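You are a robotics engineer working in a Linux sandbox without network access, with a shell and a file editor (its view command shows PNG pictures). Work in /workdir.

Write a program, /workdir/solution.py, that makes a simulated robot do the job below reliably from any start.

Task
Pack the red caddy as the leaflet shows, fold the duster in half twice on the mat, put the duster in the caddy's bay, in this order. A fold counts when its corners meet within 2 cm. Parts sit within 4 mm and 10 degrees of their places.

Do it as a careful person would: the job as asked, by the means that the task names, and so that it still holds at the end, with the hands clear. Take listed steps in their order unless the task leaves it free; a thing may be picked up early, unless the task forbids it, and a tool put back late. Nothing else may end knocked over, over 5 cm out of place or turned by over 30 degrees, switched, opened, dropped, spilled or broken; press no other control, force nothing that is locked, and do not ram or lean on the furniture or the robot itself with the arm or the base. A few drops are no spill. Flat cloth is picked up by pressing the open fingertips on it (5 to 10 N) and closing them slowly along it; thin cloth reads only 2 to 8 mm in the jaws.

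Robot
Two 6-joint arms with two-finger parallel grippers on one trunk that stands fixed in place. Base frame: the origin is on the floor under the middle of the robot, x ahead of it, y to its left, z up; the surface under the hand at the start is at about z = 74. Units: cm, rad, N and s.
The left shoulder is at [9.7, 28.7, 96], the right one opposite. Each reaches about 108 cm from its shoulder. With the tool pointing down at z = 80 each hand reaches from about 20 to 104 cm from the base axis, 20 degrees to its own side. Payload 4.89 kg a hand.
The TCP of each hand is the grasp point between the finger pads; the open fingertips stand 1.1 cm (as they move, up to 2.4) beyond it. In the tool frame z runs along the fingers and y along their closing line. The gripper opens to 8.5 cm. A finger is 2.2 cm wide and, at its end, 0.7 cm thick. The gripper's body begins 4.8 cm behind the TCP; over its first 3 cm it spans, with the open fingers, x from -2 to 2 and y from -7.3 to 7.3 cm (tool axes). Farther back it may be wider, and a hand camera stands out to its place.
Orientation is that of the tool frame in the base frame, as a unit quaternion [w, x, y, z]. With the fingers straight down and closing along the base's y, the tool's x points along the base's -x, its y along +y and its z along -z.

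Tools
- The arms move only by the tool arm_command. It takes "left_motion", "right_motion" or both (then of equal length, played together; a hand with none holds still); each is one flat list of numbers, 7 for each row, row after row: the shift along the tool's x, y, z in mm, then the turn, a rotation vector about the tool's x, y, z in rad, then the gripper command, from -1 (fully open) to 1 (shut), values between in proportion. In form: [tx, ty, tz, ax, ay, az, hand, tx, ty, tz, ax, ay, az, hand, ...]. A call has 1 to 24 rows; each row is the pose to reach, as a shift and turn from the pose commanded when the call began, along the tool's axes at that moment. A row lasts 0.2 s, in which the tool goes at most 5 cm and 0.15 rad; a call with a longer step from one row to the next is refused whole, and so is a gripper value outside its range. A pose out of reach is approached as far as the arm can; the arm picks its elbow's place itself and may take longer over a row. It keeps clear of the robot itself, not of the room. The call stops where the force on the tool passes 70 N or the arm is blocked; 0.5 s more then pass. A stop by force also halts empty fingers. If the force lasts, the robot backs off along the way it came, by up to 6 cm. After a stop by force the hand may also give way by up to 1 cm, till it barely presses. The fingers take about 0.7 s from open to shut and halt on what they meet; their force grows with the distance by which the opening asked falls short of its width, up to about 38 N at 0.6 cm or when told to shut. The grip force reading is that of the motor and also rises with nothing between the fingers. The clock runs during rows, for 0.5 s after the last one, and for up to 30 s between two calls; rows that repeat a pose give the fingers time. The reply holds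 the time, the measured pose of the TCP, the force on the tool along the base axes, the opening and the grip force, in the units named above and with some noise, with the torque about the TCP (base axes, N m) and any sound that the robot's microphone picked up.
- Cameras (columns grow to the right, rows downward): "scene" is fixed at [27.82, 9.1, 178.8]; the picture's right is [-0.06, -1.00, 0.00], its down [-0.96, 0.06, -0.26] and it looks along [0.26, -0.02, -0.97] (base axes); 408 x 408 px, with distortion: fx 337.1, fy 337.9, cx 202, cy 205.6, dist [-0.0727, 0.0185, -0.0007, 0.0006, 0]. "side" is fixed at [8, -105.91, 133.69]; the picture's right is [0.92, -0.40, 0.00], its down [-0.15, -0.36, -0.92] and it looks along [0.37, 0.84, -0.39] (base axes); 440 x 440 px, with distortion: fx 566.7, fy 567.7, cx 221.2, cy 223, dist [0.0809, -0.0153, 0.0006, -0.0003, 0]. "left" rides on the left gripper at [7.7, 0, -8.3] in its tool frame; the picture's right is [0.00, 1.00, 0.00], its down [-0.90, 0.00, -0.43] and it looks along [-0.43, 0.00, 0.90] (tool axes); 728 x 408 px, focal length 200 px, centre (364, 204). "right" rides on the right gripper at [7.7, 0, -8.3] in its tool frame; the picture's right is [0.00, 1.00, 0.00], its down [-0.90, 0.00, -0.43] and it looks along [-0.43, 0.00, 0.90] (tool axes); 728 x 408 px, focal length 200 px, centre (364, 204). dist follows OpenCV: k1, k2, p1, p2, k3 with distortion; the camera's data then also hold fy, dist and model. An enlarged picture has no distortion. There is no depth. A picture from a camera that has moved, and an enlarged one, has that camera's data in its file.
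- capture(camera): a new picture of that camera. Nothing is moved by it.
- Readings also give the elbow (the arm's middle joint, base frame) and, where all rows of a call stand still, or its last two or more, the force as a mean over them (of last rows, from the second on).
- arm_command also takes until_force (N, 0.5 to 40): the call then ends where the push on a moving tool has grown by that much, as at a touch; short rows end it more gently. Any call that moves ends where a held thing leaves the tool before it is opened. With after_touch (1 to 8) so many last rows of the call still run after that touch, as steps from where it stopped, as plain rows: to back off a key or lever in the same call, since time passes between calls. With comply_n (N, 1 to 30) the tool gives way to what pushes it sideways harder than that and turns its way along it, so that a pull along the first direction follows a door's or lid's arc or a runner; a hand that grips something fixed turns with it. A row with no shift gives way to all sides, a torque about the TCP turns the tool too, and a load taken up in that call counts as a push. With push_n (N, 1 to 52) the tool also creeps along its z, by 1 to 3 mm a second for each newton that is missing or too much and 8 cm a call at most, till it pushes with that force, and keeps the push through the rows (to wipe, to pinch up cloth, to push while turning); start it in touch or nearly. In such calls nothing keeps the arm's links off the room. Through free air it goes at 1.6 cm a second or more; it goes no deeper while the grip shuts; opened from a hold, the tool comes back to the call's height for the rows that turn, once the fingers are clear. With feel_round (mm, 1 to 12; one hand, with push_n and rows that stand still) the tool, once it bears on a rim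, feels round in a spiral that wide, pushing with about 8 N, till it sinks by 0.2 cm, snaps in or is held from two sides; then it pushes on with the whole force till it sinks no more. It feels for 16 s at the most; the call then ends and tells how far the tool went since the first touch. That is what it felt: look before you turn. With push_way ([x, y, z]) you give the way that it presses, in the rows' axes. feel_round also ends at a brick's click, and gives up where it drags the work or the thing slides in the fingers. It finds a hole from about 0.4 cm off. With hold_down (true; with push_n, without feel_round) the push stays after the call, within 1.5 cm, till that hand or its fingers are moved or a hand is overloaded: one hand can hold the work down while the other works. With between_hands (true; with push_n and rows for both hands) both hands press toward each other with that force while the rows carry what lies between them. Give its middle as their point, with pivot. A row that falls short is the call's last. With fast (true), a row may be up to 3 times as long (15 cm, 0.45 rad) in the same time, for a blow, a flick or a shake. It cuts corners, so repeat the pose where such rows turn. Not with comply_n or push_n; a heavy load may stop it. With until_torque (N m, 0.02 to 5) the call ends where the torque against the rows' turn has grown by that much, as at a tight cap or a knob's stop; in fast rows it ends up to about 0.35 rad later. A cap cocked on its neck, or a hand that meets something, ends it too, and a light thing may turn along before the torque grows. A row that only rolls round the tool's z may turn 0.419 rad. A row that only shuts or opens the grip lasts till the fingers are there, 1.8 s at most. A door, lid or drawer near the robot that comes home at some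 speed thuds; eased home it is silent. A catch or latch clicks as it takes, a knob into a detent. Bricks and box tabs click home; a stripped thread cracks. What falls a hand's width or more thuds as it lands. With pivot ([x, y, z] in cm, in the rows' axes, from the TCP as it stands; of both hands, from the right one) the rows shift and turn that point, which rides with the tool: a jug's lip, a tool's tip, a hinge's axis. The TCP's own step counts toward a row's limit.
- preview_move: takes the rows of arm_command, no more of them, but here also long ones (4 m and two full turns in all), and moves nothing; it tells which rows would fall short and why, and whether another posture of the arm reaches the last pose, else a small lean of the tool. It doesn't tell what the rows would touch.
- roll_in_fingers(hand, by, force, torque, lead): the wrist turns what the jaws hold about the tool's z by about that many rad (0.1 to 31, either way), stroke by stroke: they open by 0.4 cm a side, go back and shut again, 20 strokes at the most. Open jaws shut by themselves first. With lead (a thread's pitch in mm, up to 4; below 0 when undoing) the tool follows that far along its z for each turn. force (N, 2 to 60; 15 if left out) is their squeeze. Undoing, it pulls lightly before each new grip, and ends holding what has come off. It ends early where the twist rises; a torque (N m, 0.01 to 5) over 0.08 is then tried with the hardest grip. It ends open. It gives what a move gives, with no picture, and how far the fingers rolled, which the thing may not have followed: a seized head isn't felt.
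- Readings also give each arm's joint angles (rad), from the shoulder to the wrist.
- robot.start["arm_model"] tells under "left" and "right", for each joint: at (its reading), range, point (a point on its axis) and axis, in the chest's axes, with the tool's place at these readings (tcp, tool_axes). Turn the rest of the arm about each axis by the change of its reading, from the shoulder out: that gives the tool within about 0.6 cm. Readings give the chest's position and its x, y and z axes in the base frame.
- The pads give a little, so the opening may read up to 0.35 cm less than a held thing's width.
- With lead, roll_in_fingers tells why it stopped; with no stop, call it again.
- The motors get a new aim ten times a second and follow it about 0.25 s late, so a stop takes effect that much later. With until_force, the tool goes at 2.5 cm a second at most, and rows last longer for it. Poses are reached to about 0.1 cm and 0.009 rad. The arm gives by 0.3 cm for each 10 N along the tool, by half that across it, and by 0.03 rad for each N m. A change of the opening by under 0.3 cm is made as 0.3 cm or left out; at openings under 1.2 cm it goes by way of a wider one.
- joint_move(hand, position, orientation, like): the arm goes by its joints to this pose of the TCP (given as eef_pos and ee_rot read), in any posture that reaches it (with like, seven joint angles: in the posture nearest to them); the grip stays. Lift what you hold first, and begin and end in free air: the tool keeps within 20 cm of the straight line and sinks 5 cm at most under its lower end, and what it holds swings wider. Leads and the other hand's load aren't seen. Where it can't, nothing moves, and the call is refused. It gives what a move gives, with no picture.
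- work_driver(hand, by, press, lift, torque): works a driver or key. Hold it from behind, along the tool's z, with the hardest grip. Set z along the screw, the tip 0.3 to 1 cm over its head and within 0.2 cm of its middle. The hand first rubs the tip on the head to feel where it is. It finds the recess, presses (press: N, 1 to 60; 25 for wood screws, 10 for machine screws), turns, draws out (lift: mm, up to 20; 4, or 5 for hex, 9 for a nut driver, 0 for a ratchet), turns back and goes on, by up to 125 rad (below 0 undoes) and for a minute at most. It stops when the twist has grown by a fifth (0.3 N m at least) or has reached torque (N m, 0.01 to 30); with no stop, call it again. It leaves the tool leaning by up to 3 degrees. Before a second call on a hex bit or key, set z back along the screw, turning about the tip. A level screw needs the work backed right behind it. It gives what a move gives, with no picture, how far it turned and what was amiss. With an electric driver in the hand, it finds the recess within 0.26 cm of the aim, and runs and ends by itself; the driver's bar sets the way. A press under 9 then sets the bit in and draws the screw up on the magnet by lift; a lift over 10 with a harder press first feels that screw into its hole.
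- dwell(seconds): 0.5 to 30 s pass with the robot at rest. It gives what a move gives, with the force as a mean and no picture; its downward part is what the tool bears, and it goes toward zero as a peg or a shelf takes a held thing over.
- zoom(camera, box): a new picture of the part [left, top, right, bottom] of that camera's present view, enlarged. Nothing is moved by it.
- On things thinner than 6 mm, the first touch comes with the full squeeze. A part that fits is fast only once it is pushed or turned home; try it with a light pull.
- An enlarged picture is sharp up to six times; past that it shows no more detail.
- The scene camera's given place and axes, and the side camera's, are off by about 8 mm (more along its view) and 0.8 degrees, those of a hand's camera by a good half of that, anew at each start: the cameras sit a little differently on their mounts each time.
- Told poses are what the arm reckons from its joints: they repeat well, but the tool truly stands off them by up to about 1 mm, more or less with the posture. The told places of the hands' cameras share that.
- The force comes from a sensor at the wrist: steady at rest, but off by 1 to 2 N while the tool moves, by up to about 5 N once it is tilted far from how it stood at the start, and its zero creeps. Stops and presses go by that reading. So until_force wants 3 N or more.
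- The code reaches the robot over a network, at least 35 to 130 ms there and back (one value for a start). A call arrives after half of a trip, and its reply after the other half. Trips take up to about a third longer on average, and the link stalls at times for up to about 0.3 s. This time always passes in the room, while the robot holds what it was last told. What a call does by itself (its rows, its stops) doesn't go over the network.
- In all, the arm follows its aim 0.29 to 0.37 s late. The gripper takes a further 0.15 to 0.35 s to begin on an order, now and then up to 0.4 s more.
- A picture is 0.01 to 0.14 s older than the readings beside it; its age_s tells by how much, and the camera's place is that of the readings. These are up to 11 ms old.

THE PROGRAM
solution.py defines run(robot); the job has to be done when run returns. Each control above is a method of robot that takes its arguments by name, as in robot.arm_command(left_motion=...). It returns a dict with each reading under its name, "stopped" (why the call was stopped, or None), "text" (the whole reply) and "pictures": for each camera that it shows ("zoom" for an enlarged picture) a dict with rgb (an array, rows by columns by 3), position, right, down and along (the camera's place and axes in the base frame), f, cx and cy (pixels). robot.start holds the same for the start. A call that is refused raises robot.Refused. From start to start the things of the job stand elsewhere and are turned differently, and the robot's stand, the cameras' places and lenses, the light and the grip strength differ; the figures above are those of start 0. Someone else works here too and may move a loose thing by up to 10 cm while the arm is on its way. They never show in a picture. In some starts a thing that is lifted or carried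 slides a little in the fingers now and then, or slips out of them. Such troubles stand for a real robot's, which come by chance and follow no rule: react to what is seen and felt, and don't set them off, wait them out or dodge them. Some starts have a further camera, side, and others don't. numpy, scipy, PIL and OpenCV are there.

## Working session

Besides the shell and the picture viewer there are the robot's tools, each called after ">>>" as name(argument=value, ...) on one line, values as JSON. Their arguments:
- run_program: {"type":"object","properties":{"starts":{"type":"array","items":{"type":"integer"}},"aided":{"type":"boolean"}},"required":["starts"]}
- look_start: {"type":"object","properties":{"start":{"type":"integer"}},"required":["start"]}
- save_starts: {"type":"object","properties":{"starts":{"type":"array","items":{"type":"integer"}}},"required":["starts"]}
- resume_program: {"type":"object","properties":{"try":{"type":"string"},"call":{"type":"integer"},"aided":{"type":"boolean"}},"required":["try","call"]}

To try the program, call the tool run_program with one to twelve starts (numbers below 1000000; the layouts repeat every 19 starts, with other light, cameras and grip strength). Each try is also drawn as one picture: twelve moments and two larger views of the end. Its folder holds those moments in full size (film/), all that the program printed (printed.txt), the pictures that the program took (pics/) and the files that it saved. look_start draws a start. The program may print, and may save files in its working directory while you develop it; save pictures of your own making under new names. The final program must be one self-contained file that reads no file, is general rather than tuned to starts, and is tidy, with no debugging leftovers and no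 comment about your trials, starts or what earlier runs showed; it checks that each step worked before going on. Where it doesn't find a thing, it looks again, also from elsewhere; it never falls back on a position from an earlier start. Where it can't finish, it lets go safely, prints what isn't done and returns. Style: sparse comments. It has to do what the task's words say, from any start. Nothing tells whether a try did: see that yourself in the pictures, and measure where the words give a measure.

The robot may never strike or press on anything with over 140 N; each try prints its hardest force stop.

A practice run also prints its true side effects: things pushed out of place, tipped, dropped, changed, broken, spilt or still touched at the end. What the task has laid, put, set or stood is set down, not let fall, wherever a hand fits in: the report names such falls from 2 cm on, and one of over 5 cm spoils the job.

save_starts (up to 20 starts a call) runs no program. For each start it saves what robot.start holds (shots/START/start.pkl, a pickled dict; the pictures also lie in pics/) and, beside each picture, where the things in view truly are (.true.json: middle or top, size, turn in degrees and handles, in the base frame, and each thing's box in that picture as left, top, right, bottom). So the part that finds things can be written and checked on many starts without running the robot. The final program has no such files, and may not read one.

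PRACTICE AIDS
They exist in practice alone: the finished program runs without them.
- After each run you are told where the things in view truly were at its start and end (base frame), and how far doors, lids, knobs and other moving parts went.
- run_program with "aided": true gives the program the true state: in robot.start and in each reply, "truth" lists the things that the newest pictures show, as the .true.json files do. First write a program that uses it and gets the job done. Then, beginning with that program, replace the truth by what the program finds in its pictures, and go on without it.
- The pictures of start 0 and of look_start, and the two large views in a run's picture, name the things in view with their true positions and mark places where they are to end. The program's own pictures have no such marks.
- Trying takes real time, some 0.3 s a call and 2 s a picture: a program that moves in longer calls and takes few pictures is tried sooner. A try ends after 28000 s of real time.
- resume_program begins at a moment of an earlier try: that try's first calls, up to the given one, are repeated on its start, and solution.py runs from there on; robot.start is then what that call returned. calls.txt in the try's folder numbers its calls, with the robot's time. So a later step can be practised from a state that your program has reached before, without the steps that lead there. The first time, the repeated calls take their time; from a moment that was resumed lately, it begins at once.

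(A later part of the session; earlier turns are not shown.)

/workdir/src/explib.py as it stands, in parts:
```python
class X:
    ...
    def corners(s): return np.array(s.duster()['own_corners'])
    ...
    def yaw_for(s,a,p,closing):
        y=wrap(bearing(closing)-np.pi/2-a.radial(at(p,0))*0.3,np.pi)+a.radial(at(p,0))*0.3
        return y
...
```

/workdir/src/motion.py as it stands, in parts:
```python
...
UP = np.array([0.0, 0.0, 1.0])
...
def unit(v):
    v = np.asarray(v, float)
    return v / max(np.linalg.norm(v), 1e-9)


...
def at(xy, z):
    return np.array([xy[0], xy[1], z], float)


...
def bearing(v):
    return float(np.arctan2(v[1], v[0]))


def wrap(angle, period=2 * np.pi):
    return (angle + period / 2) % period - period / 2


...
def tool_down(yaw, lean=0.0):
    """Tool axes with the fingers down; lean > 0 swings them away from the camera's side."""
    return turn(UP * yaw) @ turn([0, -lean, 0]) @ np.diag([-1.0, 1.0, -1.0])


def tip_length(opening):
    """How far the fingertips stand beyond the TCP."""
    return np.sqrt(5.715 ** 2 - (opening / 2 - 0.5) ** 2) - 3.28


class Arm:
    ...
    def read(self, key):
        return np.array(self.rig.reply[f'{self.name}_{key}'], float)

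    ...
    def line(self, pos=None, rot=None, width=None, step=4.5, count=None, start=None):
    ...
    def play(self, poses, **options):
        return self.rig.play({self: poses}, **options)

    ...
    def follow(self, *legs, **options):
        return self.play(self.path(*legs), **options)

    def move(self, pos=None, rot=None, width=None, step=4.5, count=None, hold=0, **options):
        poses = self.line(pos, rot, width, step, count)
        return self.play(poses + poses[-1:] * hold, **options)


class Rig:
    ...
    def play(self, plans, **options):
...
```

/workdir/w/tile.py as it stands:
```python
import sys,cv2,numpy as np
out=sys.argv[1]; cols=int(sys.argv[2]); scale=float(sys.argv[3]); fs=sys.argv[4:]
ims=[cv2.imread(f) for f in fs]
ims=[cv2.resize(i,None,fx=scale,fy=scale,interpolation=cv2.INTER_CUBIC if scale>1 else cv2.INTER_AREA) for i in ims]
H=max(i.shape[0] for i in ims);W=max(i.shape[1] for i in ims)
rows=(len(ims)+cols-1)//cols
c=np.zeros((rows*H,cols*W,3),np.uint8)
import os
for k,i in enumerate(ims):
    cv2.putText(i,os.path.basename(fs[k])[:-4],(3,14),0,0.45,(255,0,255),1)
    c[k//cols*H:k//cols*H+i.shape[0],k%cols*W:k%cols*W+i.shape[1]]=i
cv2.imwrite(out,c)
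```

>>> resume_program(try="004_start0", call=123, aided=true)

```text
start 0: the program ran to its end; ended at 311 s after 48 calls; force stops 0; side effects: none; picture: runs/008_start0/film.png
truly, at the start (base frame, cm): breakdown caddy middle [56.3, -24.0, 75.3], turned -90.0 degrees; chain lube can middle [66.0, -3.5, 79.4], turned -90.0 degrees; brake fluid bottle middle [66.0, 18.5, 78.4], turned -90.0 degrees; bulb carton middle [66.0, 7.5, 77.3], turned -90.0 degrees; patch tin middle [55.5, 7.5, 75.7], turned -90.0 degrees; fuse carton middle [45.5, -3.5, 75.6], turned -90.0 degrees; tape roll middle [55.5, 18.5, 75.4], turned -90.0 degrees; spark plug carton middle [55.5, -3.5, 75.6], turned -90.0 degrees; box spanner middle [45.5, 12.5, 75.5], turned -90.0 degrees; duster middle [71.2, 39.6, 75.9], its own corners [[62.3, 42.9, 74.5], [66.5, 39.5, 74.1], [67.9, 34.3, 75.4], [75.4, 49.8, 74.1]], 27% lying open; mat top [55.5, 7.5, 74.5], turned -90.0 degrees; caddy's bay top [47.7, -23.9, 74.3], turned -90.0 degrees; rubber mat middle [55.5, 7.5, 74.2], turned -90.0 degrees; leaflet middle [85.9, 1.3, 87.3], turned -90.0 degrees
truly, at the end (base frame, cm): breakdown caddy middle [56.4, -24.2, 75.3], turned -90.0 degrees; chain lube can middle [71.0, -18.1, 80.3], turned -90.0 degrees; brake fluid bottle middle [70.9, -24.3, 79.3], turned -90.0 degrees; bulb carton middle [70.9, -30.5, 78.2], turned -90.0 degrees; patch tin middle [64.9, -18.2, 76.6], turned -90.0 degrees; fuse carton middle [64.9, -24.5, 76.5], turned -90.0 degrees; tape roll middle [64.8, -30.4, 76.3], turned -90.0 degrees; spark plug carton middle [58.5, -18.8, 77.5], turned -88.0 degrees; box spanner middle [59.5, -29.0, 76.4], turned -90.0 degrees; duster middle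 [55.6, -1.5, 75.7], its own corners [[61.0, -8.7, 75.5], [38.1, -6.0, 74.9], [64.4, -3.1, 77.1], [62.2, 3.7, 75.4]], 37% lying open; mat top [55.5, 7.5, 74.5], turned -90.0 degrees; caddy's bay top [47.8, -24.1, 74.3], turned -90.0 degrees
.0, 112.3]] 0.15  [ 67.96  -4.96 114.86] F [-0.6  0.1 -0.6] w 0.15
laid t 199.7 [[45.3, -0.9, 74.6], [67.8, 5.6, 75.9], [51.5, 9.8, 75.4], [40.0, 23.1, 76.5]] 0.57  [40.02 23.06 79.01] F [ 0.1 -0.4 -0.3] w 0.15
free t 204.4 [[45.3, -0.9, 74.6], [67.8, 5.6, 75.9], [51.5, 9.8, 75.4], [39.4, 24.0, 75.9]] 0.58  [ 45.02  50.07 102.06] F [-0.5 -0.2  0. ] w 3.96
[[68.6, 5.9], [67.9, 12.0], [48.3, 21.5], [38.0, 23.7], [45.2, -0.8]]
lay2 [67.64726059  6.16266198] [45.85766217 -0.10167853] 22.67219797858471 -1.2908536694571573
pinch t 214.3 [[45.4, -0.9, 74.6], [67.8, 6.3, 74.9], [51.5, 9.7, 75.4], [39.4, 24.0, 75.9]] 0.57  [67.13  6.1  77.22] F [-2.6  1.5  5.5] w 0.11
pinch t 228.5 [[45.5, -1.0, 74.5], [67.8, 6.3, 74.9], [51.6, 9.7, 75.4], [39.4, 23.7, 75.9]] 0.57  [4.639e+01 7.000e-02 7.718e+01] F [-0.8 -0.4  6.1] w 0.04
hang t 233.0 [[64.7, 14.3, 79.2], [70.0, 19.1, 105.4], [71.7, 14.4, 80.2], [56.8, 20.1, 74.6]] 0.15  [ 69.85  -3.39 107.42] F [ 0.5  0.5 -1.4] w 0.04
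free t 244.5 [[61.8, 12.3, 74.6], [39.1, 19.5, 75.9], [63.4, 12.0, 74.7], [57.1, 20.3, 74.6]] 0.43
[[68.9, 16.5], [64.0, 27.4], [39.1, 19.9], [49.2, 12.5], [59.0, 9.1], [63.6, 8.9]]
lay2 [63.38117105 26.65590935] [40.02268555 19.60299468] 24.400050205492434 -1.2775585658850765
pinch t 254.3 [[61.8, 12.3, 74.6], [39.3, 20.1, 75.6], [63.4, 11.9, 74.8], [57.1, 20.3, 74.6]] 0.43  [62.91 26.44 77.28] F [-0.5  0.5  6.5] w 0.63
pinch t 258.9 [[61.8, 12.3, 74.6], [39.5, 19.3, 74.5], [63.5, 11.9, 74.8], [57.1, 20.2, 74.6]] 0.42  [40.53 19.74 77.17] F [0.1 1.2 6. ] w 0.18
hang t 264.2 [[70.7, 12.9, 85.9], [70.0, -4.4, 104.4], [70.5, 14.4, 88.8], [64.1, 20.3, 96.7]] 0.17  [ 70.04  -4.09 107.35] F [ 0.4 -0.1 -0.9] w 0.18
free t 275.5 [[58.4, 13.2, 74.6], [39.3, -4.8, 75.0], [54.9, 13.7, 74.6], [43.5, 19.8, 74.6]] 0.45
[[47.5, 23.2], [43.7, 22.9], [38.7, 19.6], [39.0, -4.8], [58.3, 13.0]]
lay2 [57.37600939 12.83430132] [39.20803727 -3.91529756] 24.71081288419438 -0.8259964596830833
pinch t 289.8 [[58.1, 13.2, 74.5], [38.8, -5.0, 74.7], [54.9, 13.7, 74.6], [43.6, 19.7, 74.6]] 0.45  [57.   12.52 77.25] F [-0.1  0.5  5.5] w 0.04
pinch t 294.6 [[58.2, 13.2, 74.6], [37.5, -4.1, 75.3], [55.0, 13.7, 74.6], [43.6, 19.7, 74.6]] 0.44  [39.43 -3.5  77.13] F [-3.2  1.2  6.9] w 0.15
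hang t 299.6 [[72.1, -6.0, 84.6], [70.2, -6.4, 105.4], [74.8, -1.3, 79.6], [62.9, 3.6, 75.4]] 0.18  [ 70.    -4.33 107.39] F [-0.2 -0.1 -1.3] w 0.15
free t 311.3 [[61.0, -8.7, 75.5], [38.1, -6.0, 74.9], [64.4, -3.1, 77.1], [62.2, 3.7, 75.4]] 0.37
```

```bash
cd /workdir; d=$(ls -d runs/* | tail -1); echo $d; python3 w/tile.py w/a.png 4 1 $(ls $d/pics/*zoom.png | tail -n +3); head -20 $d/printed.txt
```

```text
runs/008_start0
touch t 183.2 [[62.3, 42.9, 74.5], [66.5, 39.5, 74.1], [67.9, 34.3, 75.4], [75.4, 49.8, 74.1]] 0.27 stopped in row  [75.38 49.24 76.6 ] F [-0.4 -0.1  1.3] w 2.48
pinch t 187.4 [[62.3, 42.9, 74.5], [66.5, 39.5, 74.1], [67.9, 34.4, 75.6], [75.4, 49.2, 74.1]] 0.28 stopped in row  [75.41 49.22 76.63] F [0.  0.  0.7] w 0.22
lift t 189.1 [[61.0, 41.8, 74.2], [66.5, 39.5, 74.1], [69.0, 34.3, 76.0], [75.5, 49.2, 87.4]] 0.3  [75.47 49.23 89.96] F [-0.1 -0.2 -0.9] w 0.15
hang t 194.2 [[69.8, -9.4, 88.9], [66.8, -1.9, 76.0], [66.5, -9.0, 88.8], [68.0, -5.0, 112.3]] 0.15  [ 67.96  -4.96 114.86] F [-0.6  0.1 -0.6] w 0.15
laid t 199.7 [[45.3, -0.9, 74.6], [67.8, 5.6, 75.9], [51.5, 9.8, 75.4], [40.0, 23.1, 76.5]] 0.57  [40.02 23.06 79.01] F [ 0.1 -0.4 -0.3] w 0.15
free t 204.4 [[45.3, -0.9, 74.6], [67.8, 5.6, 75.9], [51.5, 9.8, 75.4], [39.4, 24.0, 75.9]] 0.58  [ 45.02  50.07 102.06] F [-0.5 -0.2  0. ] w 3.96
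[[68.6, 5.9], [67.9, 12.0], [48.3, 21.5], [38.0, 23.7], [45.2, -0.8]]
lay2 [67.64726059  6.16266198] [45.85766217 -0.10167853] 22.67219797858471 -1.2908536694571573
pinch t 214.3 [[45.4, -0.9, 74.6], [67.8, 6.3, 74.9], [51.5, 9.7, 75.4], [39.4, 24.0, 75.9]] 0.57  [67.13  6.1  77.22] F [-2.6  1.5  5.5] w 0.11
pinch t 228.5 [[45.5, -1.0, 74.5], [67.8, 6.3, 74.9], [51.6, 9.7, 75.4], [39.4, 23.7, 75.9]] 0.57  [4.639e+01 7.000e-02 7.718e+01] F [-0.8 -0.4  6.1] w 0.04
hang t 233.0 [[64.7, 14.3, 79.2], [70.0, 19.1, 105.4], [71.7, 14.4, 80.2], [56.8, 20.1, 74.6]] 0.15  [ 69.85  -3.39 107.42] F [ 0.5  0.5 -1.4] w 0.04
free t 244.5 [[61.8, 12.3, 74.6], [39.1, 19.5, 75.9], [63.4, 12.0, 74.7], [57.1, 20.3, 74.6]] 0.43
[[68.9, 16.5], [64.0, 27.4], [39.1, 19.9], [49.2, 12.5], [59.0, 9.1], [63.6, 8.9]]
lay2 [63.38117105 26.65590935] [40.02268555 19.60299468] 24.400050205492434 -1.2775585658850765
pinch t 254.3 [[61.8, 12.3, 74.6], [39.3, 20.1, 75.6], [63.4, 11.9, 74.8], [57.1, 20.3, 74.6]] 0.43  [62.91 26.44 77.28] F [-0.5  0.5  6.5] w 0.63
pinch t 258.9 [[61.8, 12.3, 74.6], [39.5, 19.3, 74.5], [63.5, 11.9, 74.8], [57.1, 20.2, 74.6]] 0.42  [40.53 19.74 77.17] F [0.1 1.2 6. ] w 0.18
hang t 264.2 [[70.7, 12.9, 85.9], [70.0, -4.4, 104.4], [70.5, 14.4, 88.8], [64.1, 20.3, 96.7]] 0.17  [ 70.04  -4.09 107.35] F [ 0.4 -0.1 -0.9] w 0.18
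free t 275.5 [[58.4, 13.2, 74.6], [39.3, -4.8, 75.0], [54.9, 13.7, 74.6], [43.5, 19.8, 74.6]] 0.45
[[47.5, 23.2], [43.7, 22.9], [38.7, 19.6], [39.0, -4.8], [58.3, 13.0]]
lay2 [57.37600939 12.83430132] [39.20803727 -3.91529756] 24.71081288419438 -0.8259964596830833
```

View /workdir/w/a.png

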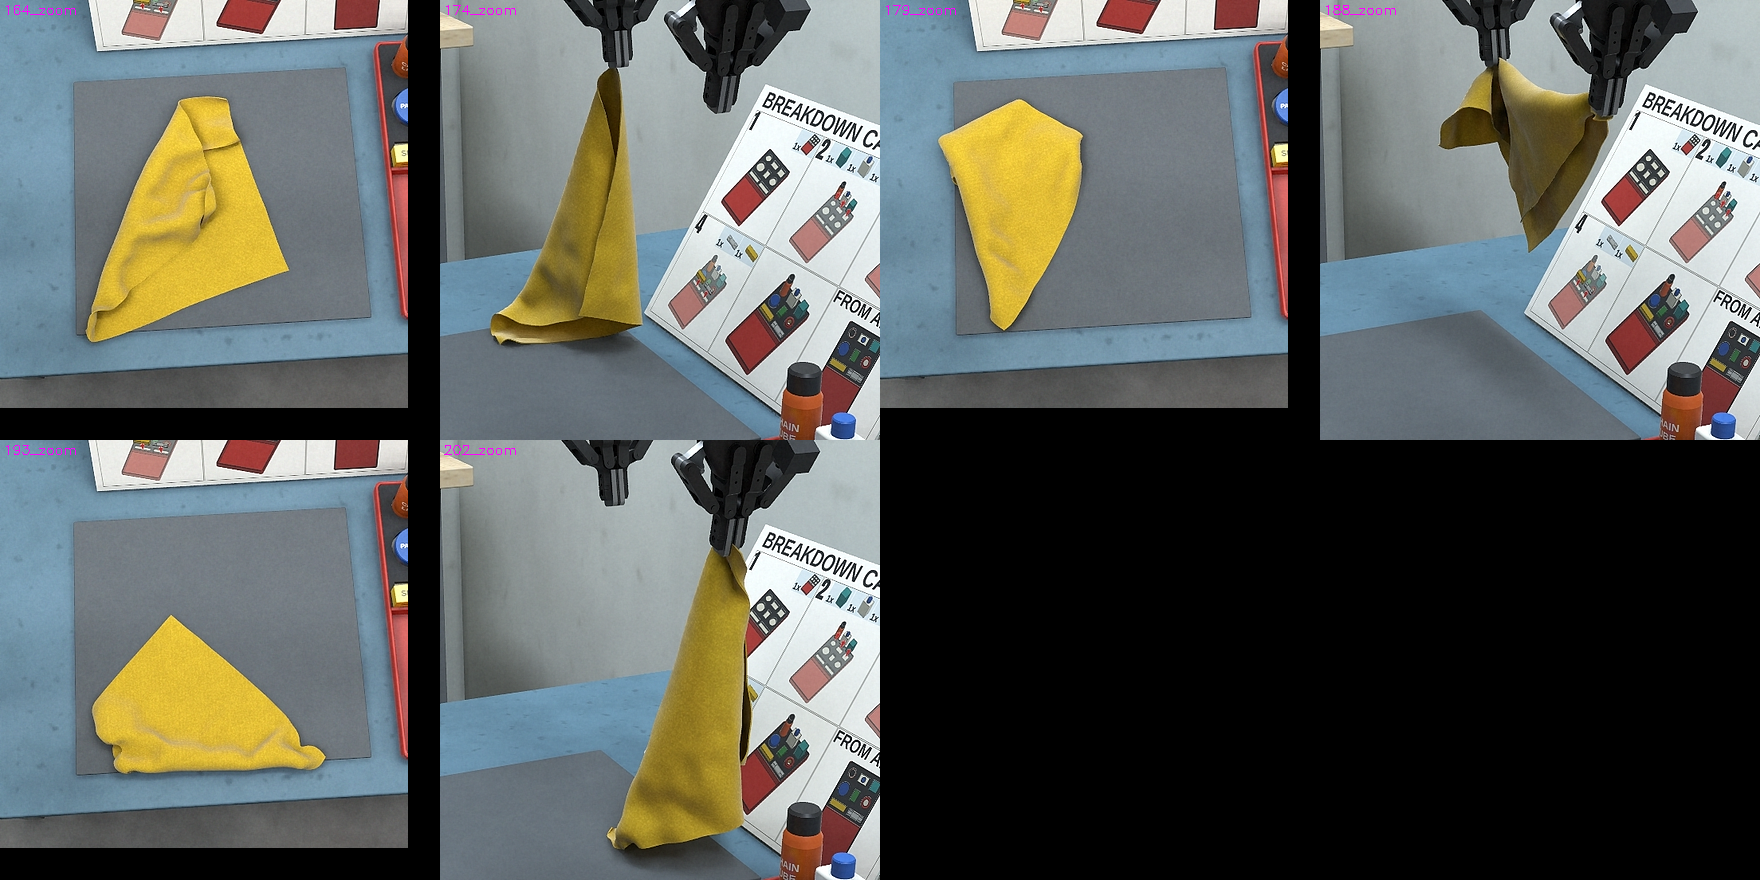

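```bash
cd /workdir; grep -n zoom runs/008_start0/calls.txt | tail -8; cat > src/exp3.py <<'E'

def run(robot):
    x=X(robot); L,R=x.L,x.R
    e1=unit([22.5,6.5]); e2=unit([-5.3,24]); b=unit(e1+e2); bp=np.array([-b[1],b[0]])
    a=R
    def trial(d,closing,w,lean,press,n=6,lat=0):
        c=x.corners()[0]; t0=x.rig.reply['clock']
        Rr=tool_down(x.yaw_for(a,c,closing),lean)
        p=c[:2]+b*d+bp*lat
        tcp=lambda z: at(p,z+1.1*np.sin(abs(lean)))-Rr[:,2]*tip_length(w)
        a.follow(dict(pos=tcp(77),rot=Rr,width=w),dict(pos=tcp(75.4),step=1),dict(count=1))
        a.move(tcp(73.9),step=0.3,until_force=3); zt=a.pos[2]-tcp(0)[2]
        if press>1: a.play(a.line(width=0,count=n),push_n=press)
        else: a.follow(dict(pos=a.pos-UP*press),dict(count=1),dict(width=0,count=n),dict(count=1))
        f=a.read('contact_force')[2]; w0=a.opening; p0=a.pos.copy(); c1=x.corners()[0]
        a.move(a.pos+UP*4+at(-b*0.0,0),step=2)
        rel=x.corners()[0]-(a.read('eef_pos')+a.rot[:,2]*2.4)
        up=x.corners()[0][2]-74.6
        a.follow(dict(pos=p0+UP*0.5,step=1.5),dict(width=w,count=3),dict(count=2),dict(pos=p0+UP*3,step=1.5))
        c2=x.corners()[0]
        print(f'd{d} lat{lat} cl{np.degrees(wrap(bearing(closing)-bearing(b),np.pi)):.0f} w{w} ln{lean} p{press} n{n}: zt {zt:.2f} F{f:.0f} w {w0} moved {(c1-c)[:2]@b:.1f} up {up:.1f} rel b{rel[:2]@b:.1f} s{rel[:2]@bp:.1f} z{rel[2]:.1f} after {(c2-c).round(1)} t{x.rig.reply["clock"]-t0:.0f}',flush=True)
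    for args in [(0,b,2.5,0,6),(0,b,2.5,0,0.2),(0.6,b,2.5,0,0.2),(-0.5,b,2.5,0,0.2),(0,b,1.5,0,0.2),(0,b,4,0,0.2),(0,b,2.5,0,0.05),
                 (0,e1,2.5,0,0.2),(0.7,e1,2.5,0,0.2),(0.7,e1,2.5,0.25,0.2),(0,e1,2.5,0.25,0.2),(0.7,bp,2.5,0,0.2),(1.3,bp,2.5,0,0.2),(0.7,bp,4,0,0.2),(0.7,bp,2.5,0.4,0.2),(2,b,2.5,0,0.2)]:
        trial(*args)
E
cat src/motion.py src/view.py src/things.py src/explib.py src/exp3.py > solution.py
```

```text
123:123 178.3 s zoom
126:126 178.6 s zoom
136:136 204.5 s zoom
144:144 233.1 s zoom
148:148 244.6 s zoom
156:156 264.3 s zoom
160:160 275.6 s zoom
168:168 299.7 s zoom
```

>>> resume_program(try="008_start0", call=136, aided=true)

```text
start 0: the program ran to its end; ended at 413 s after 82 calls; force stops 0; side effects: none; picture: runs/009_start0/film.png
truly, at the start (base frame, cm): breakdown caddy middle [56.3, -24.0, 75.3], turned -90.0 degrees; chain lube can middle [66.0, -3.5, 79.4], turned -90.0 degrees; brake fluid bottle middle [66.0, 18.5, 78.4], turned -90.0 degrees; bulb carton middle [66.0, 7.5, 77.3], turned -90.0 degrees; patch tin middle [55.5, 7.5, 75.7], turned -90.0 degrees; fuse carton middle [45.5, -3.5, 75.6], turned -90.0 degrees; tape roll middle [55.5, 18.5, 75.4], turned -90.0 degrees; spark plug carton middle [55.5, -3.5, 75.6], turned -90.0 degrees; box spanner middle [45.5, 12.5, 75.5], turned -90.0 degrees; duster middle [71.2, 39.6, 75.9], its own corners [[62.3, 42.9, 74.5], [66.5, 39.5, 74.1], [67.9, 34.3, 75.4], [75.4, 49.8, 74.1]], 27% lying open; mat top [55.5, 7.5, 74.5], turned -90.0 degrees; caddy's bay top [47.7, -23.9, 74.3], turned -90.0 degrees; rubber mat middle [55.5, 7.5, 74.2], turned -90.0 degrees; leaflet middle [85.9, 1.3, 87.3], turned -90.0 degrees
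truly, at the end (base frame, cm): breakdown caddy middle [56.4, -24.2, 75.3], turned -90.0 degrees; chain lube can middle [71.0, -18.1, 80.3], turned -90.0 degrees; brake fluid bottle middle [70.9, -24.3, 79.3], turned -90.0 degrees; bulb carton middle [70.9, -30.5, 78.2], turned -90.0 degrees; patch tin middle [64.9, -18.2, 76.6], turned -90.0 degrees; fuse carton middle [64.9, -24.5, 76.5], turned -90.0 degrees; tape roll middle [64.8, -30.4, 76.3], turned -90.0 degrees; spark plug carton middle [58.5, -18.8, 77.5], turned -88.0 degrees; box spanner middle [59.5, -29.0, 76.4], turned -90.0 degrees; duster middle [49.1, 7.6, 75.3], its own corners [[39.0, 0.2, 75.1], [63.7, 1.0, 76.0], [46.1, 4.5, 76.9], [37.2, 18.6, 75.3]], 50% lying open; mat top [55.5, 7.5, 74.5], turned -90.0 degrees; caddy's bay top [47.8, -24.1, 74.3], turned -90.0 degrees; rubber mat middle [55.5, 7.5, 74.2], turned -90.0 degrees; leaflet middle [85.9, 1.3, 87.3], turned -90.0 degrees
d0 lat0 cl0 w2.5 ln0 p6 n6: zt 74.66 F7 w 0.0 moved -0.2 up 0.0 rel b-0.3 s-0.0 z-3.7 after [-0.1 -0.3  0. ] t13
d0 lat0 cl0 w2.5 ln0 p0.2 n6: zt 74.67 F4 w 0.0 moved -0.4 up 0.0 rel b-0.3 s-0.0 z-3.9 after [-0.2 -0.3  0. ] t11
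d0.6 lat0 cl0 w2.5 ln0 p0.2 n6: zt 74.65 F4 w 0.0 moved 0.0 up 0.0 rel b-0.7 s-0.0 z-3.8 after [-0.1 -0.1  0. ] t12
d-0.5 lat0 cl0 w2.5 ln0 p0.2 n6: zt 74.68 F4 w 0.0 moved -0.6 up 0.0 rel b-0.1 s0.1 z-3.8 after [-0.3 -0.5  0. ] t12
d0 lat0 cl0 w1.5 ln0 p0.2 n6: zt 74.67 F3 w 0.0 moved -0.2 up 0.0 rel b-0.1 s-0.0 z-3.9 after [ 0.  -0.1  0. ] t12
d0 lat0 cl0 w4 ln0 p0.2 n6: zt 74.67 F7 w 0.0 moved 0.2 up 0.0 rel b-0.8 s-0.1 z-3.7 after [-0.3 -0.7  0. ] t11
d0 lat0 cl0 w2.5 ln0 p0.05 n6: zt 74.65 F3 w 0.15 moved -0.4 up 0.0 rel b-0.3 s0.0 z-4.0 after [-0.2 -0.3  0. ] t16
d0 lat0 cl-43 w2.5 ln0 p0.2 n6: zt 74.66 F4 w 0.04 moved -0.3 up 0.0 rel b-0.2 s0.4 z-3.8 after [-0.4  0.   0. ] t17
d0.7 lat0 cl-43 w2.5 ln0 p0.2 n6: zt 74.64 F5 w 0.0 moved 0.1 up 0.0 rel b-0.6 s0.0 z-3.8 after [0.  0.1 0. ] t12
d0.7 lat0 cl-43 w2.5 ln0.25 p0.2 n6: zt 74.58 F8 w 0.78 moved -0.1 up 0.0 rel b-1.6 s1.7 z-4.0 after [-2.   0.1  0. ] t11
d0 lat0 cl-43 w2.5 ln0.25 p0.2 n6: zt 74.66 F6 w 0.0 moved -0.1 up 0.0 rel b-0.1 s0.2 z-4.1 after [-0.3  0.   0. ] t12
d0.7 lat0 cl-90 w2.5 ln0 p0.2 n6: zt 74.65 F5 w 0.18 moved 0.9 up 5.1 rel b0.1 s-0.0 z1.3 after [0.7 0.1 1.6] t15
d1.3 lat0 cl-90 w2.5 ln0 p0.2 n6: zt 74.66 F5 w 0.3 moved 0.9 up 4.9 rel b-0.4 s0.0 z1.1 after [0.  0.6 1.2] t16
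d0.7 lat0 cl-90 w4 ln0 p0.2 n6: zt 74.64 F6 w 0.3 moved 0.8 up 6.6 rel b0.1 s-0.1 z2.9 after [-0.6  0.3  0.8] t12
d0.7 lat0 cl-90 w2.5 ln0.4 p0.2 n6: zt 74.49 F4 w 0.3 moved 0.7 up 7.1 rel b0.0 s-0.0 z3.1 after [-0.5  0.3  0.3] t12
d2 lat0 cl0 w2.5 ln0 p0.2 n6: zt 74.70 F8 w 0.22 moved 2.0 up 3.9 rel b-0.1 s2.7 z0.0 after [-2.   1.9 -3.4] t15
```

```bash
cd /workdir; d=$(ls -d runs/* | tail -1); echo $d; head -4 $d/printed.txt
```

```text
runs/009_start0
d0 lat0 cl0 w2.5 ln0 p6 n6: zt 74.66 F7 w 0.0 moved -0.2 up 0.0 rel b-0.3 s-0.0 z-3.7 after [-0.1 -0.3  0. ] t13
d0 lat0 cl0 w2.5 ln0 p0.2 n6: zt 74.67 F4 w 0.0 moved -0.4 up 0.0 rel b-0.3 s-0.0 z-3.9 after [-0.2 -0.3  0. ] t11
d0.6 lat0 cl0 w2.5 ln0 p0.2 n6: zt 74.65 F4 w 0.0 moved 0.0 up 0.0 rel b-0.7 s-0.0 z-3.8 after [-0.1 -0.1  0. ] t12
d-0.5 lat0 cl0 w2.5 ln0 p0.2 n6: zt 74.68 F4 w 0.0 moved -0.6 up 0.0 rel b-0.1 s0.1 z-3.8 after [-0.3 -0.5  0. ] t12
```

```bash
cd /workdir && ls . src w runs && cat src/motion.py src/view.py
```

```text
.:
pics
runs
shots
solution.py
src
start0
w

runs:
002_start0
003_start0
004_start0
004_start5
005_start0
006_start0
007_start0
008_start0
009_start0

src:
exp1.py
exp2.py
exp3.py
explib.py
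motion.py
things.py
view.py

w:
a.png
b.png
ba.py
common.py
lib.py
m1.png
m2.png
mont.py
t1.py
t2.py
tile.py
import numpy as np
import cv2
from scipy.optimize import least_squares
from scipy.spatial.transform import Rotation

UP = np.array([0.0, 0.0, 1.0])
FULL_OPEN = 8.5
ARM_LENGTH, WRIST_OFFSET, WRIST_LINK, WRIST_TO_TCP = 81.7, 13.4, 10.0, 24.2


class Failed(Exception):
    pass


def unit(v):
    v = np.asarray(v, float)
    return v / max(np.linalg.norm(v), 1e-9)


def norm(v):
    return float(np.linalg.norm(v))


def at(xy, z):
    return np.array([xy[0], xy[1], z], float)


def heading(angle):
    return np.array([np.cos(angle), np.sin(angle), 0.0])


def bearing(v):
    return float(np.arctan2(v[1], v[0]))


def wrap(angle, period=2 * np.pi):
    return (angle + period / 2) % period - period / 2


def turn(rotvec):
    return Rotation.from_rotvec(rotvec).as_matrix()


def rotvec(matrix):
    return Rotation.from_matrix(matrix).as_rotvec()


def tool_down(yaw, lean=0.0):
    """Tool axes with the fingers down; lean > 0 swings them away from the camera's side."""
    return turn(UP * yaw) @ turn([0, -lean, 0]) @ np.diag([-1.0, 1.0, -1.0])


def tip_length(opening):
    """How far the fingertips stand beyond the TCP."""
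    return np.sqrt(5.715 ** 2 - (opening / 2 - 0.5) ** 2) - 3.28


class Arm:
    def __init__(self, rig, name):
        self.rig, self.name = rig, name
        self.width = FULL_OPEN
        self.side = 1 if name == 'left' else -1
        joints = np.array(rig.reply['arm_model'][name]['point'], float)
        self.shoulder = joints[0] + rig.reply['chest position']
        self.sync()

    def read(self, key):
        return np.array(self.rig.reply[f'{self.name}_{key}'], float)

    def measured(self):
        w, x, y, z = self.read('ee_rot')
        return self.read('eef_pos'), Rotation.from_quat([x, y, z, w]).as_matrix()

    def sync(self):
        self.pos, self.rot = self.measured()

    @property
    def opening(self):
        return float(self.read('opening'))

    def radial(self, pos):
        """Bearing of the arm's plane when the wrist is over pos."""
        out = (pos - self.shoulder)[:2]
        return bearing(out) + self.side * np.arcsin(min(1, WRIST_OFFSET / norm(out)))

    def slack(self, pos, rot):
        """Reach to spare at this tool pose."""
        wrist = pos - WRIST_TO_TCP * rot[:, 2]
        across = heading(self.radial(wrist) + np.pi / 2)
        span = wrist - WRIST_LINK * unit(np.cross(rot[:, 2], across)) - self.shoulder
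        return ARM_LENGTH - norm(span - across * (span @ across))

    def within_reach(self, pos, rot, spare=2.0):
        pos = np.array(pos, float)
        for _ in range(80):
            if self.slack(pos, rot) >= spare:
                break
            pos -= at(unit((pos - self.shoulder)[:2]), 0)
        return pos

    def roll(self, pos, rot):
        """Turn of the wrist's last joint from its middle."""
        wrist = pos - WRIST_TO_TCP * rot[:, 2]
        link = unit(np.cross(rot[:, 2], heading(self.radial(wrist) + np.pi / 2)))
        return float(np.arctan2(link @ rot[:, 1], -link @ rot[:, 0]))

    def rows(self, poses):
        out = []
        for pos, rot, width in poses:
            out += [*(10 * self.rot.T @ (pos - self.pos)), *rotvec(self.rot.T @ rot),
                    np.clip(1 - 2 * width / FULL_OPEN, -1, 1)]
        return [round(float(v), 5) for v in out]

    def line(self, pos=None, rot=None, width=None, step=4.5, count=None, start=None):
        p0, r0, w0 = start or (self.pos, self.rot, self.width)
        p1 = p0 if pos is None else np.asarray(pos, float)
        r1 = r0 if rot is None else rot
        w1 = w0 if width is None else width
        roll = 0.0
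        if norm(rotvec(r0.T @ r1)) > 1.5:
            roll = self.roll(p1, r1) - self.roll(p0, r0)
        swing = rotvec(r0.T @ r1 @ turn(-UP * roll))
        count = max(count or 1, int(np.ceil(max(norm(p1 - p0) / step, (norm(swing) + abs(roll)) / 0.145))))
        return [(p0 + (p1 - p0) * t, r0 @ turn(swing * t) @ turn(UP * roll * t), w0 + (w1 - w0) * t)
                for t in np.arange(1, count + 1) / count]

    def play(self, poses, **options):
        return self.rig.play({self: poses}, **options)

    def path(self, *legs):
        poses = []
        for leg in legs:
            poses += self.line(**leg, start=poses[-1] if poses else None)
        return poses

    def follow(self, *legs, **options):
        return self.play(self.path(*legs), **options)

    def move(self, pos=None, rot=None, width=None, step=4.5, count=None, hold=0, **options):
        poses = self.line(pos, rot, width, step, count)
        return self.play(poses + poses[-1:] * hold, **options)


class Rig:
    def __init__(self, robot):
        self.robot = robot
        self.reply = robot.start
        self.left, self.right = Arm(self, 'left'), Arm(self, 'right')

    def play(self, plans, **options):
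        length = max(map(len, plans.values()))
        plans = {arm: poses + poses[-1:] * (length - len(poses)) for arm, poses in plans.items()}
        for first in range(0, length, 24):
            chunk = {arm: poses[first:first + 24] for arm, poses in plans.items()}
            motions = {f'{arm.name}_motion': arm.rows(poses) for arm, poses in chunk.items()}
            self.reply = self.robot.arm_command(**motions, **options)
            stopped = self.reply['stopped']
            for arm, poses in chunk.items():
                arm.pos, arm.rot, arm.width = poses[-1]
                if stopped or 'push_n' in options or norm(arm.read('eef_pos') - arm.pos) > 0.6:
                    arm.sync()
            if stopped:
                return stopped
        return None


class View:
    """A picture with its camera; `fix` is a small turn and shift in the camera's own axes."""

    def __init__(self, picture, fix=np.zeros(6)):
        self.picture, self.rgb = picture, picture['rgb']
        axes = np.array([picture['right'], picture['down'], picture['along']], float).T
        self.axes = axes @ turn(fix[:3])
        self.origin = np.array(picture['position'], float) + axes @ fix[3:]
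        self.focal = np.array([picture['f'], picture.get('fy', picture['f'])])
        self.centre = np.array([picture['cx'], picture['cy']]) - 0.5
        self.dist = np.array(picture.get('dist', np.zeros(5)), float)
        self.size = np.array(self.rgb.shape[1::-1])

    def distort(self, p):
        k1, k2, p1, p2, k3 = self.dist
        x, y = p[..., 0], p[..., 1]
        r2 = np.minimum(x * x + y * y, 2.0)
        gain = 1 + r2 * (k1 + r2 * (k2 + r2 * k3))
        return np.stack([x * gain + 2 * p1 * x * y + p2 * (r2 + 2 * x * x),
                         y * gain + p1 * (r2 + 2 * y * y) + 2 * p2 * x * y], -1)

    def project(self, points):
        local = (np.asarray(points, float) - self.origin) @ self.axes
        p = local[..., :2] / np.maximum(local[..., 2:], 1e-3)
        return (self.distort(p) if self.dist.any() else p) * self.focal + self.centre

    def rays(self, pixels):
        seen = p = (np.asarray(pixels, float) - self.centre) / self.focal
        for _ in range(5 if self.dist.any() else 0):
            p = p + seen - self.distort(p)
        return np.concatenate([p, np.ones_like(p[..., :1])], -1) @ self.axes.T

    def on_level(self, pixels, z):
        rays = self.rays(pixels)
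        return self.origin + rays * ((z - self.origin[2]) / np.minimum(rays[..., 2:], -1e-3))


def crossings(field, where):
    """Sub-pixel places, within the mask `where`, at which the field passes through zero."""
    out = []
    for dx, dy in ((1, 0), (0, 1)):
        h, w = field.shape[0] - dy, field.shape[1] - dx
        a, b = field[:h, :w], field[dy:, dx:]
        ys, xs = np.nonzero((a * b < 0) & where[:h, :w])
        t = a[ys, xs] / (a[ys, xs] - b[ys, xs])
        out.append(np.c_[xs + t * dx, ys + t * dy])
    return np.vstack(out)


def outside(points, size):
    """Signed distance from a rectangle (two sizes) or a circle (one size) about the origin."""
    if len(size) == 1:
        return np.linalg.norm(points, axis=-1) - size[0] / 2
    q = np.abs(points) - np.array(size) / 2
    return np.linalg.norm(np.maximum(q, 0), axis=-1) + np.minimum(q.max(-1), 0)


class Camera:
    def __init__(self, rig, name, arm=None):
        self.rig, self.name, self.arm = rig, name, arm
        self.first = rig.robot.start['pictures'].get(name) or rig.robot.capture(camera=name)['pictures'][name]
        self.fix = np.zeros(6)
        if arm:
            pos, rot = arm.measured()
            self.mount = {key: rot.T @ self.first[key] for key in ('right', 'down', 'along')}
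            self.offset = rot.T @ (self.first['position'] - pos)

    def present(self):
        picture = dict(self.first)
        if self.arm:
            pos, rot = self.arm.measured()
            picture.update({key: rot @ axis for key, axis in self.mount.items()}, position=pos + rot @ self.offset)
        return View(picture, self.fix)

    def whole(self):
        return View(self.rig.robot.capture(camera=self.name)['pictures'][self.name], self.fix)

    def close_up(self, points):
        """An enlarged picture that holds these points."""
        view = self.present()
        pixels = np.clip(view.project(points), 0, view.size)
        low, high = pixels.min(0), pixels.max(0)
        share = max(((high - low) / view.size).max(), 1 / 6)
        if share > 0.9:
            return self.whole()
        half = view.size * share / 2
        middle = np.clip((low + high) / 2, half, view.size - half)
        box = [int(round(v)) for v in (*(middle - half), *(middle + half))]
        return View(self.rig.robot.zoom(camera=self.name, box=box)['pictures']['zoom'], self.fix)


def place(pose, points):
    """From the flat frame (x, y, yaw) of a thing to the base frame."""
    points = np.array(points, float)
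    c, s = np.cos(pose[2]), np.sin(pose[2])
    points[..., :2] = points[..., :2] @ np.array([[c, s], [-s, c]]) + pose[:2]
    return points


def local(pose, points):
    c, s = np.cos(pose[2]), np.sin(pose[2])
    return (np.asarray(points, float)[..., :2] - pose[:2]) @ np.array([[c, -s], [s, c]])


def block(centre, half, low, high):
    return np.array([[centre[0] + a * half[0], centre[1] + b * half[1], z]
                     for a in (-1, 1) for b in (-1, 1) for z in (low, high)], float)
```

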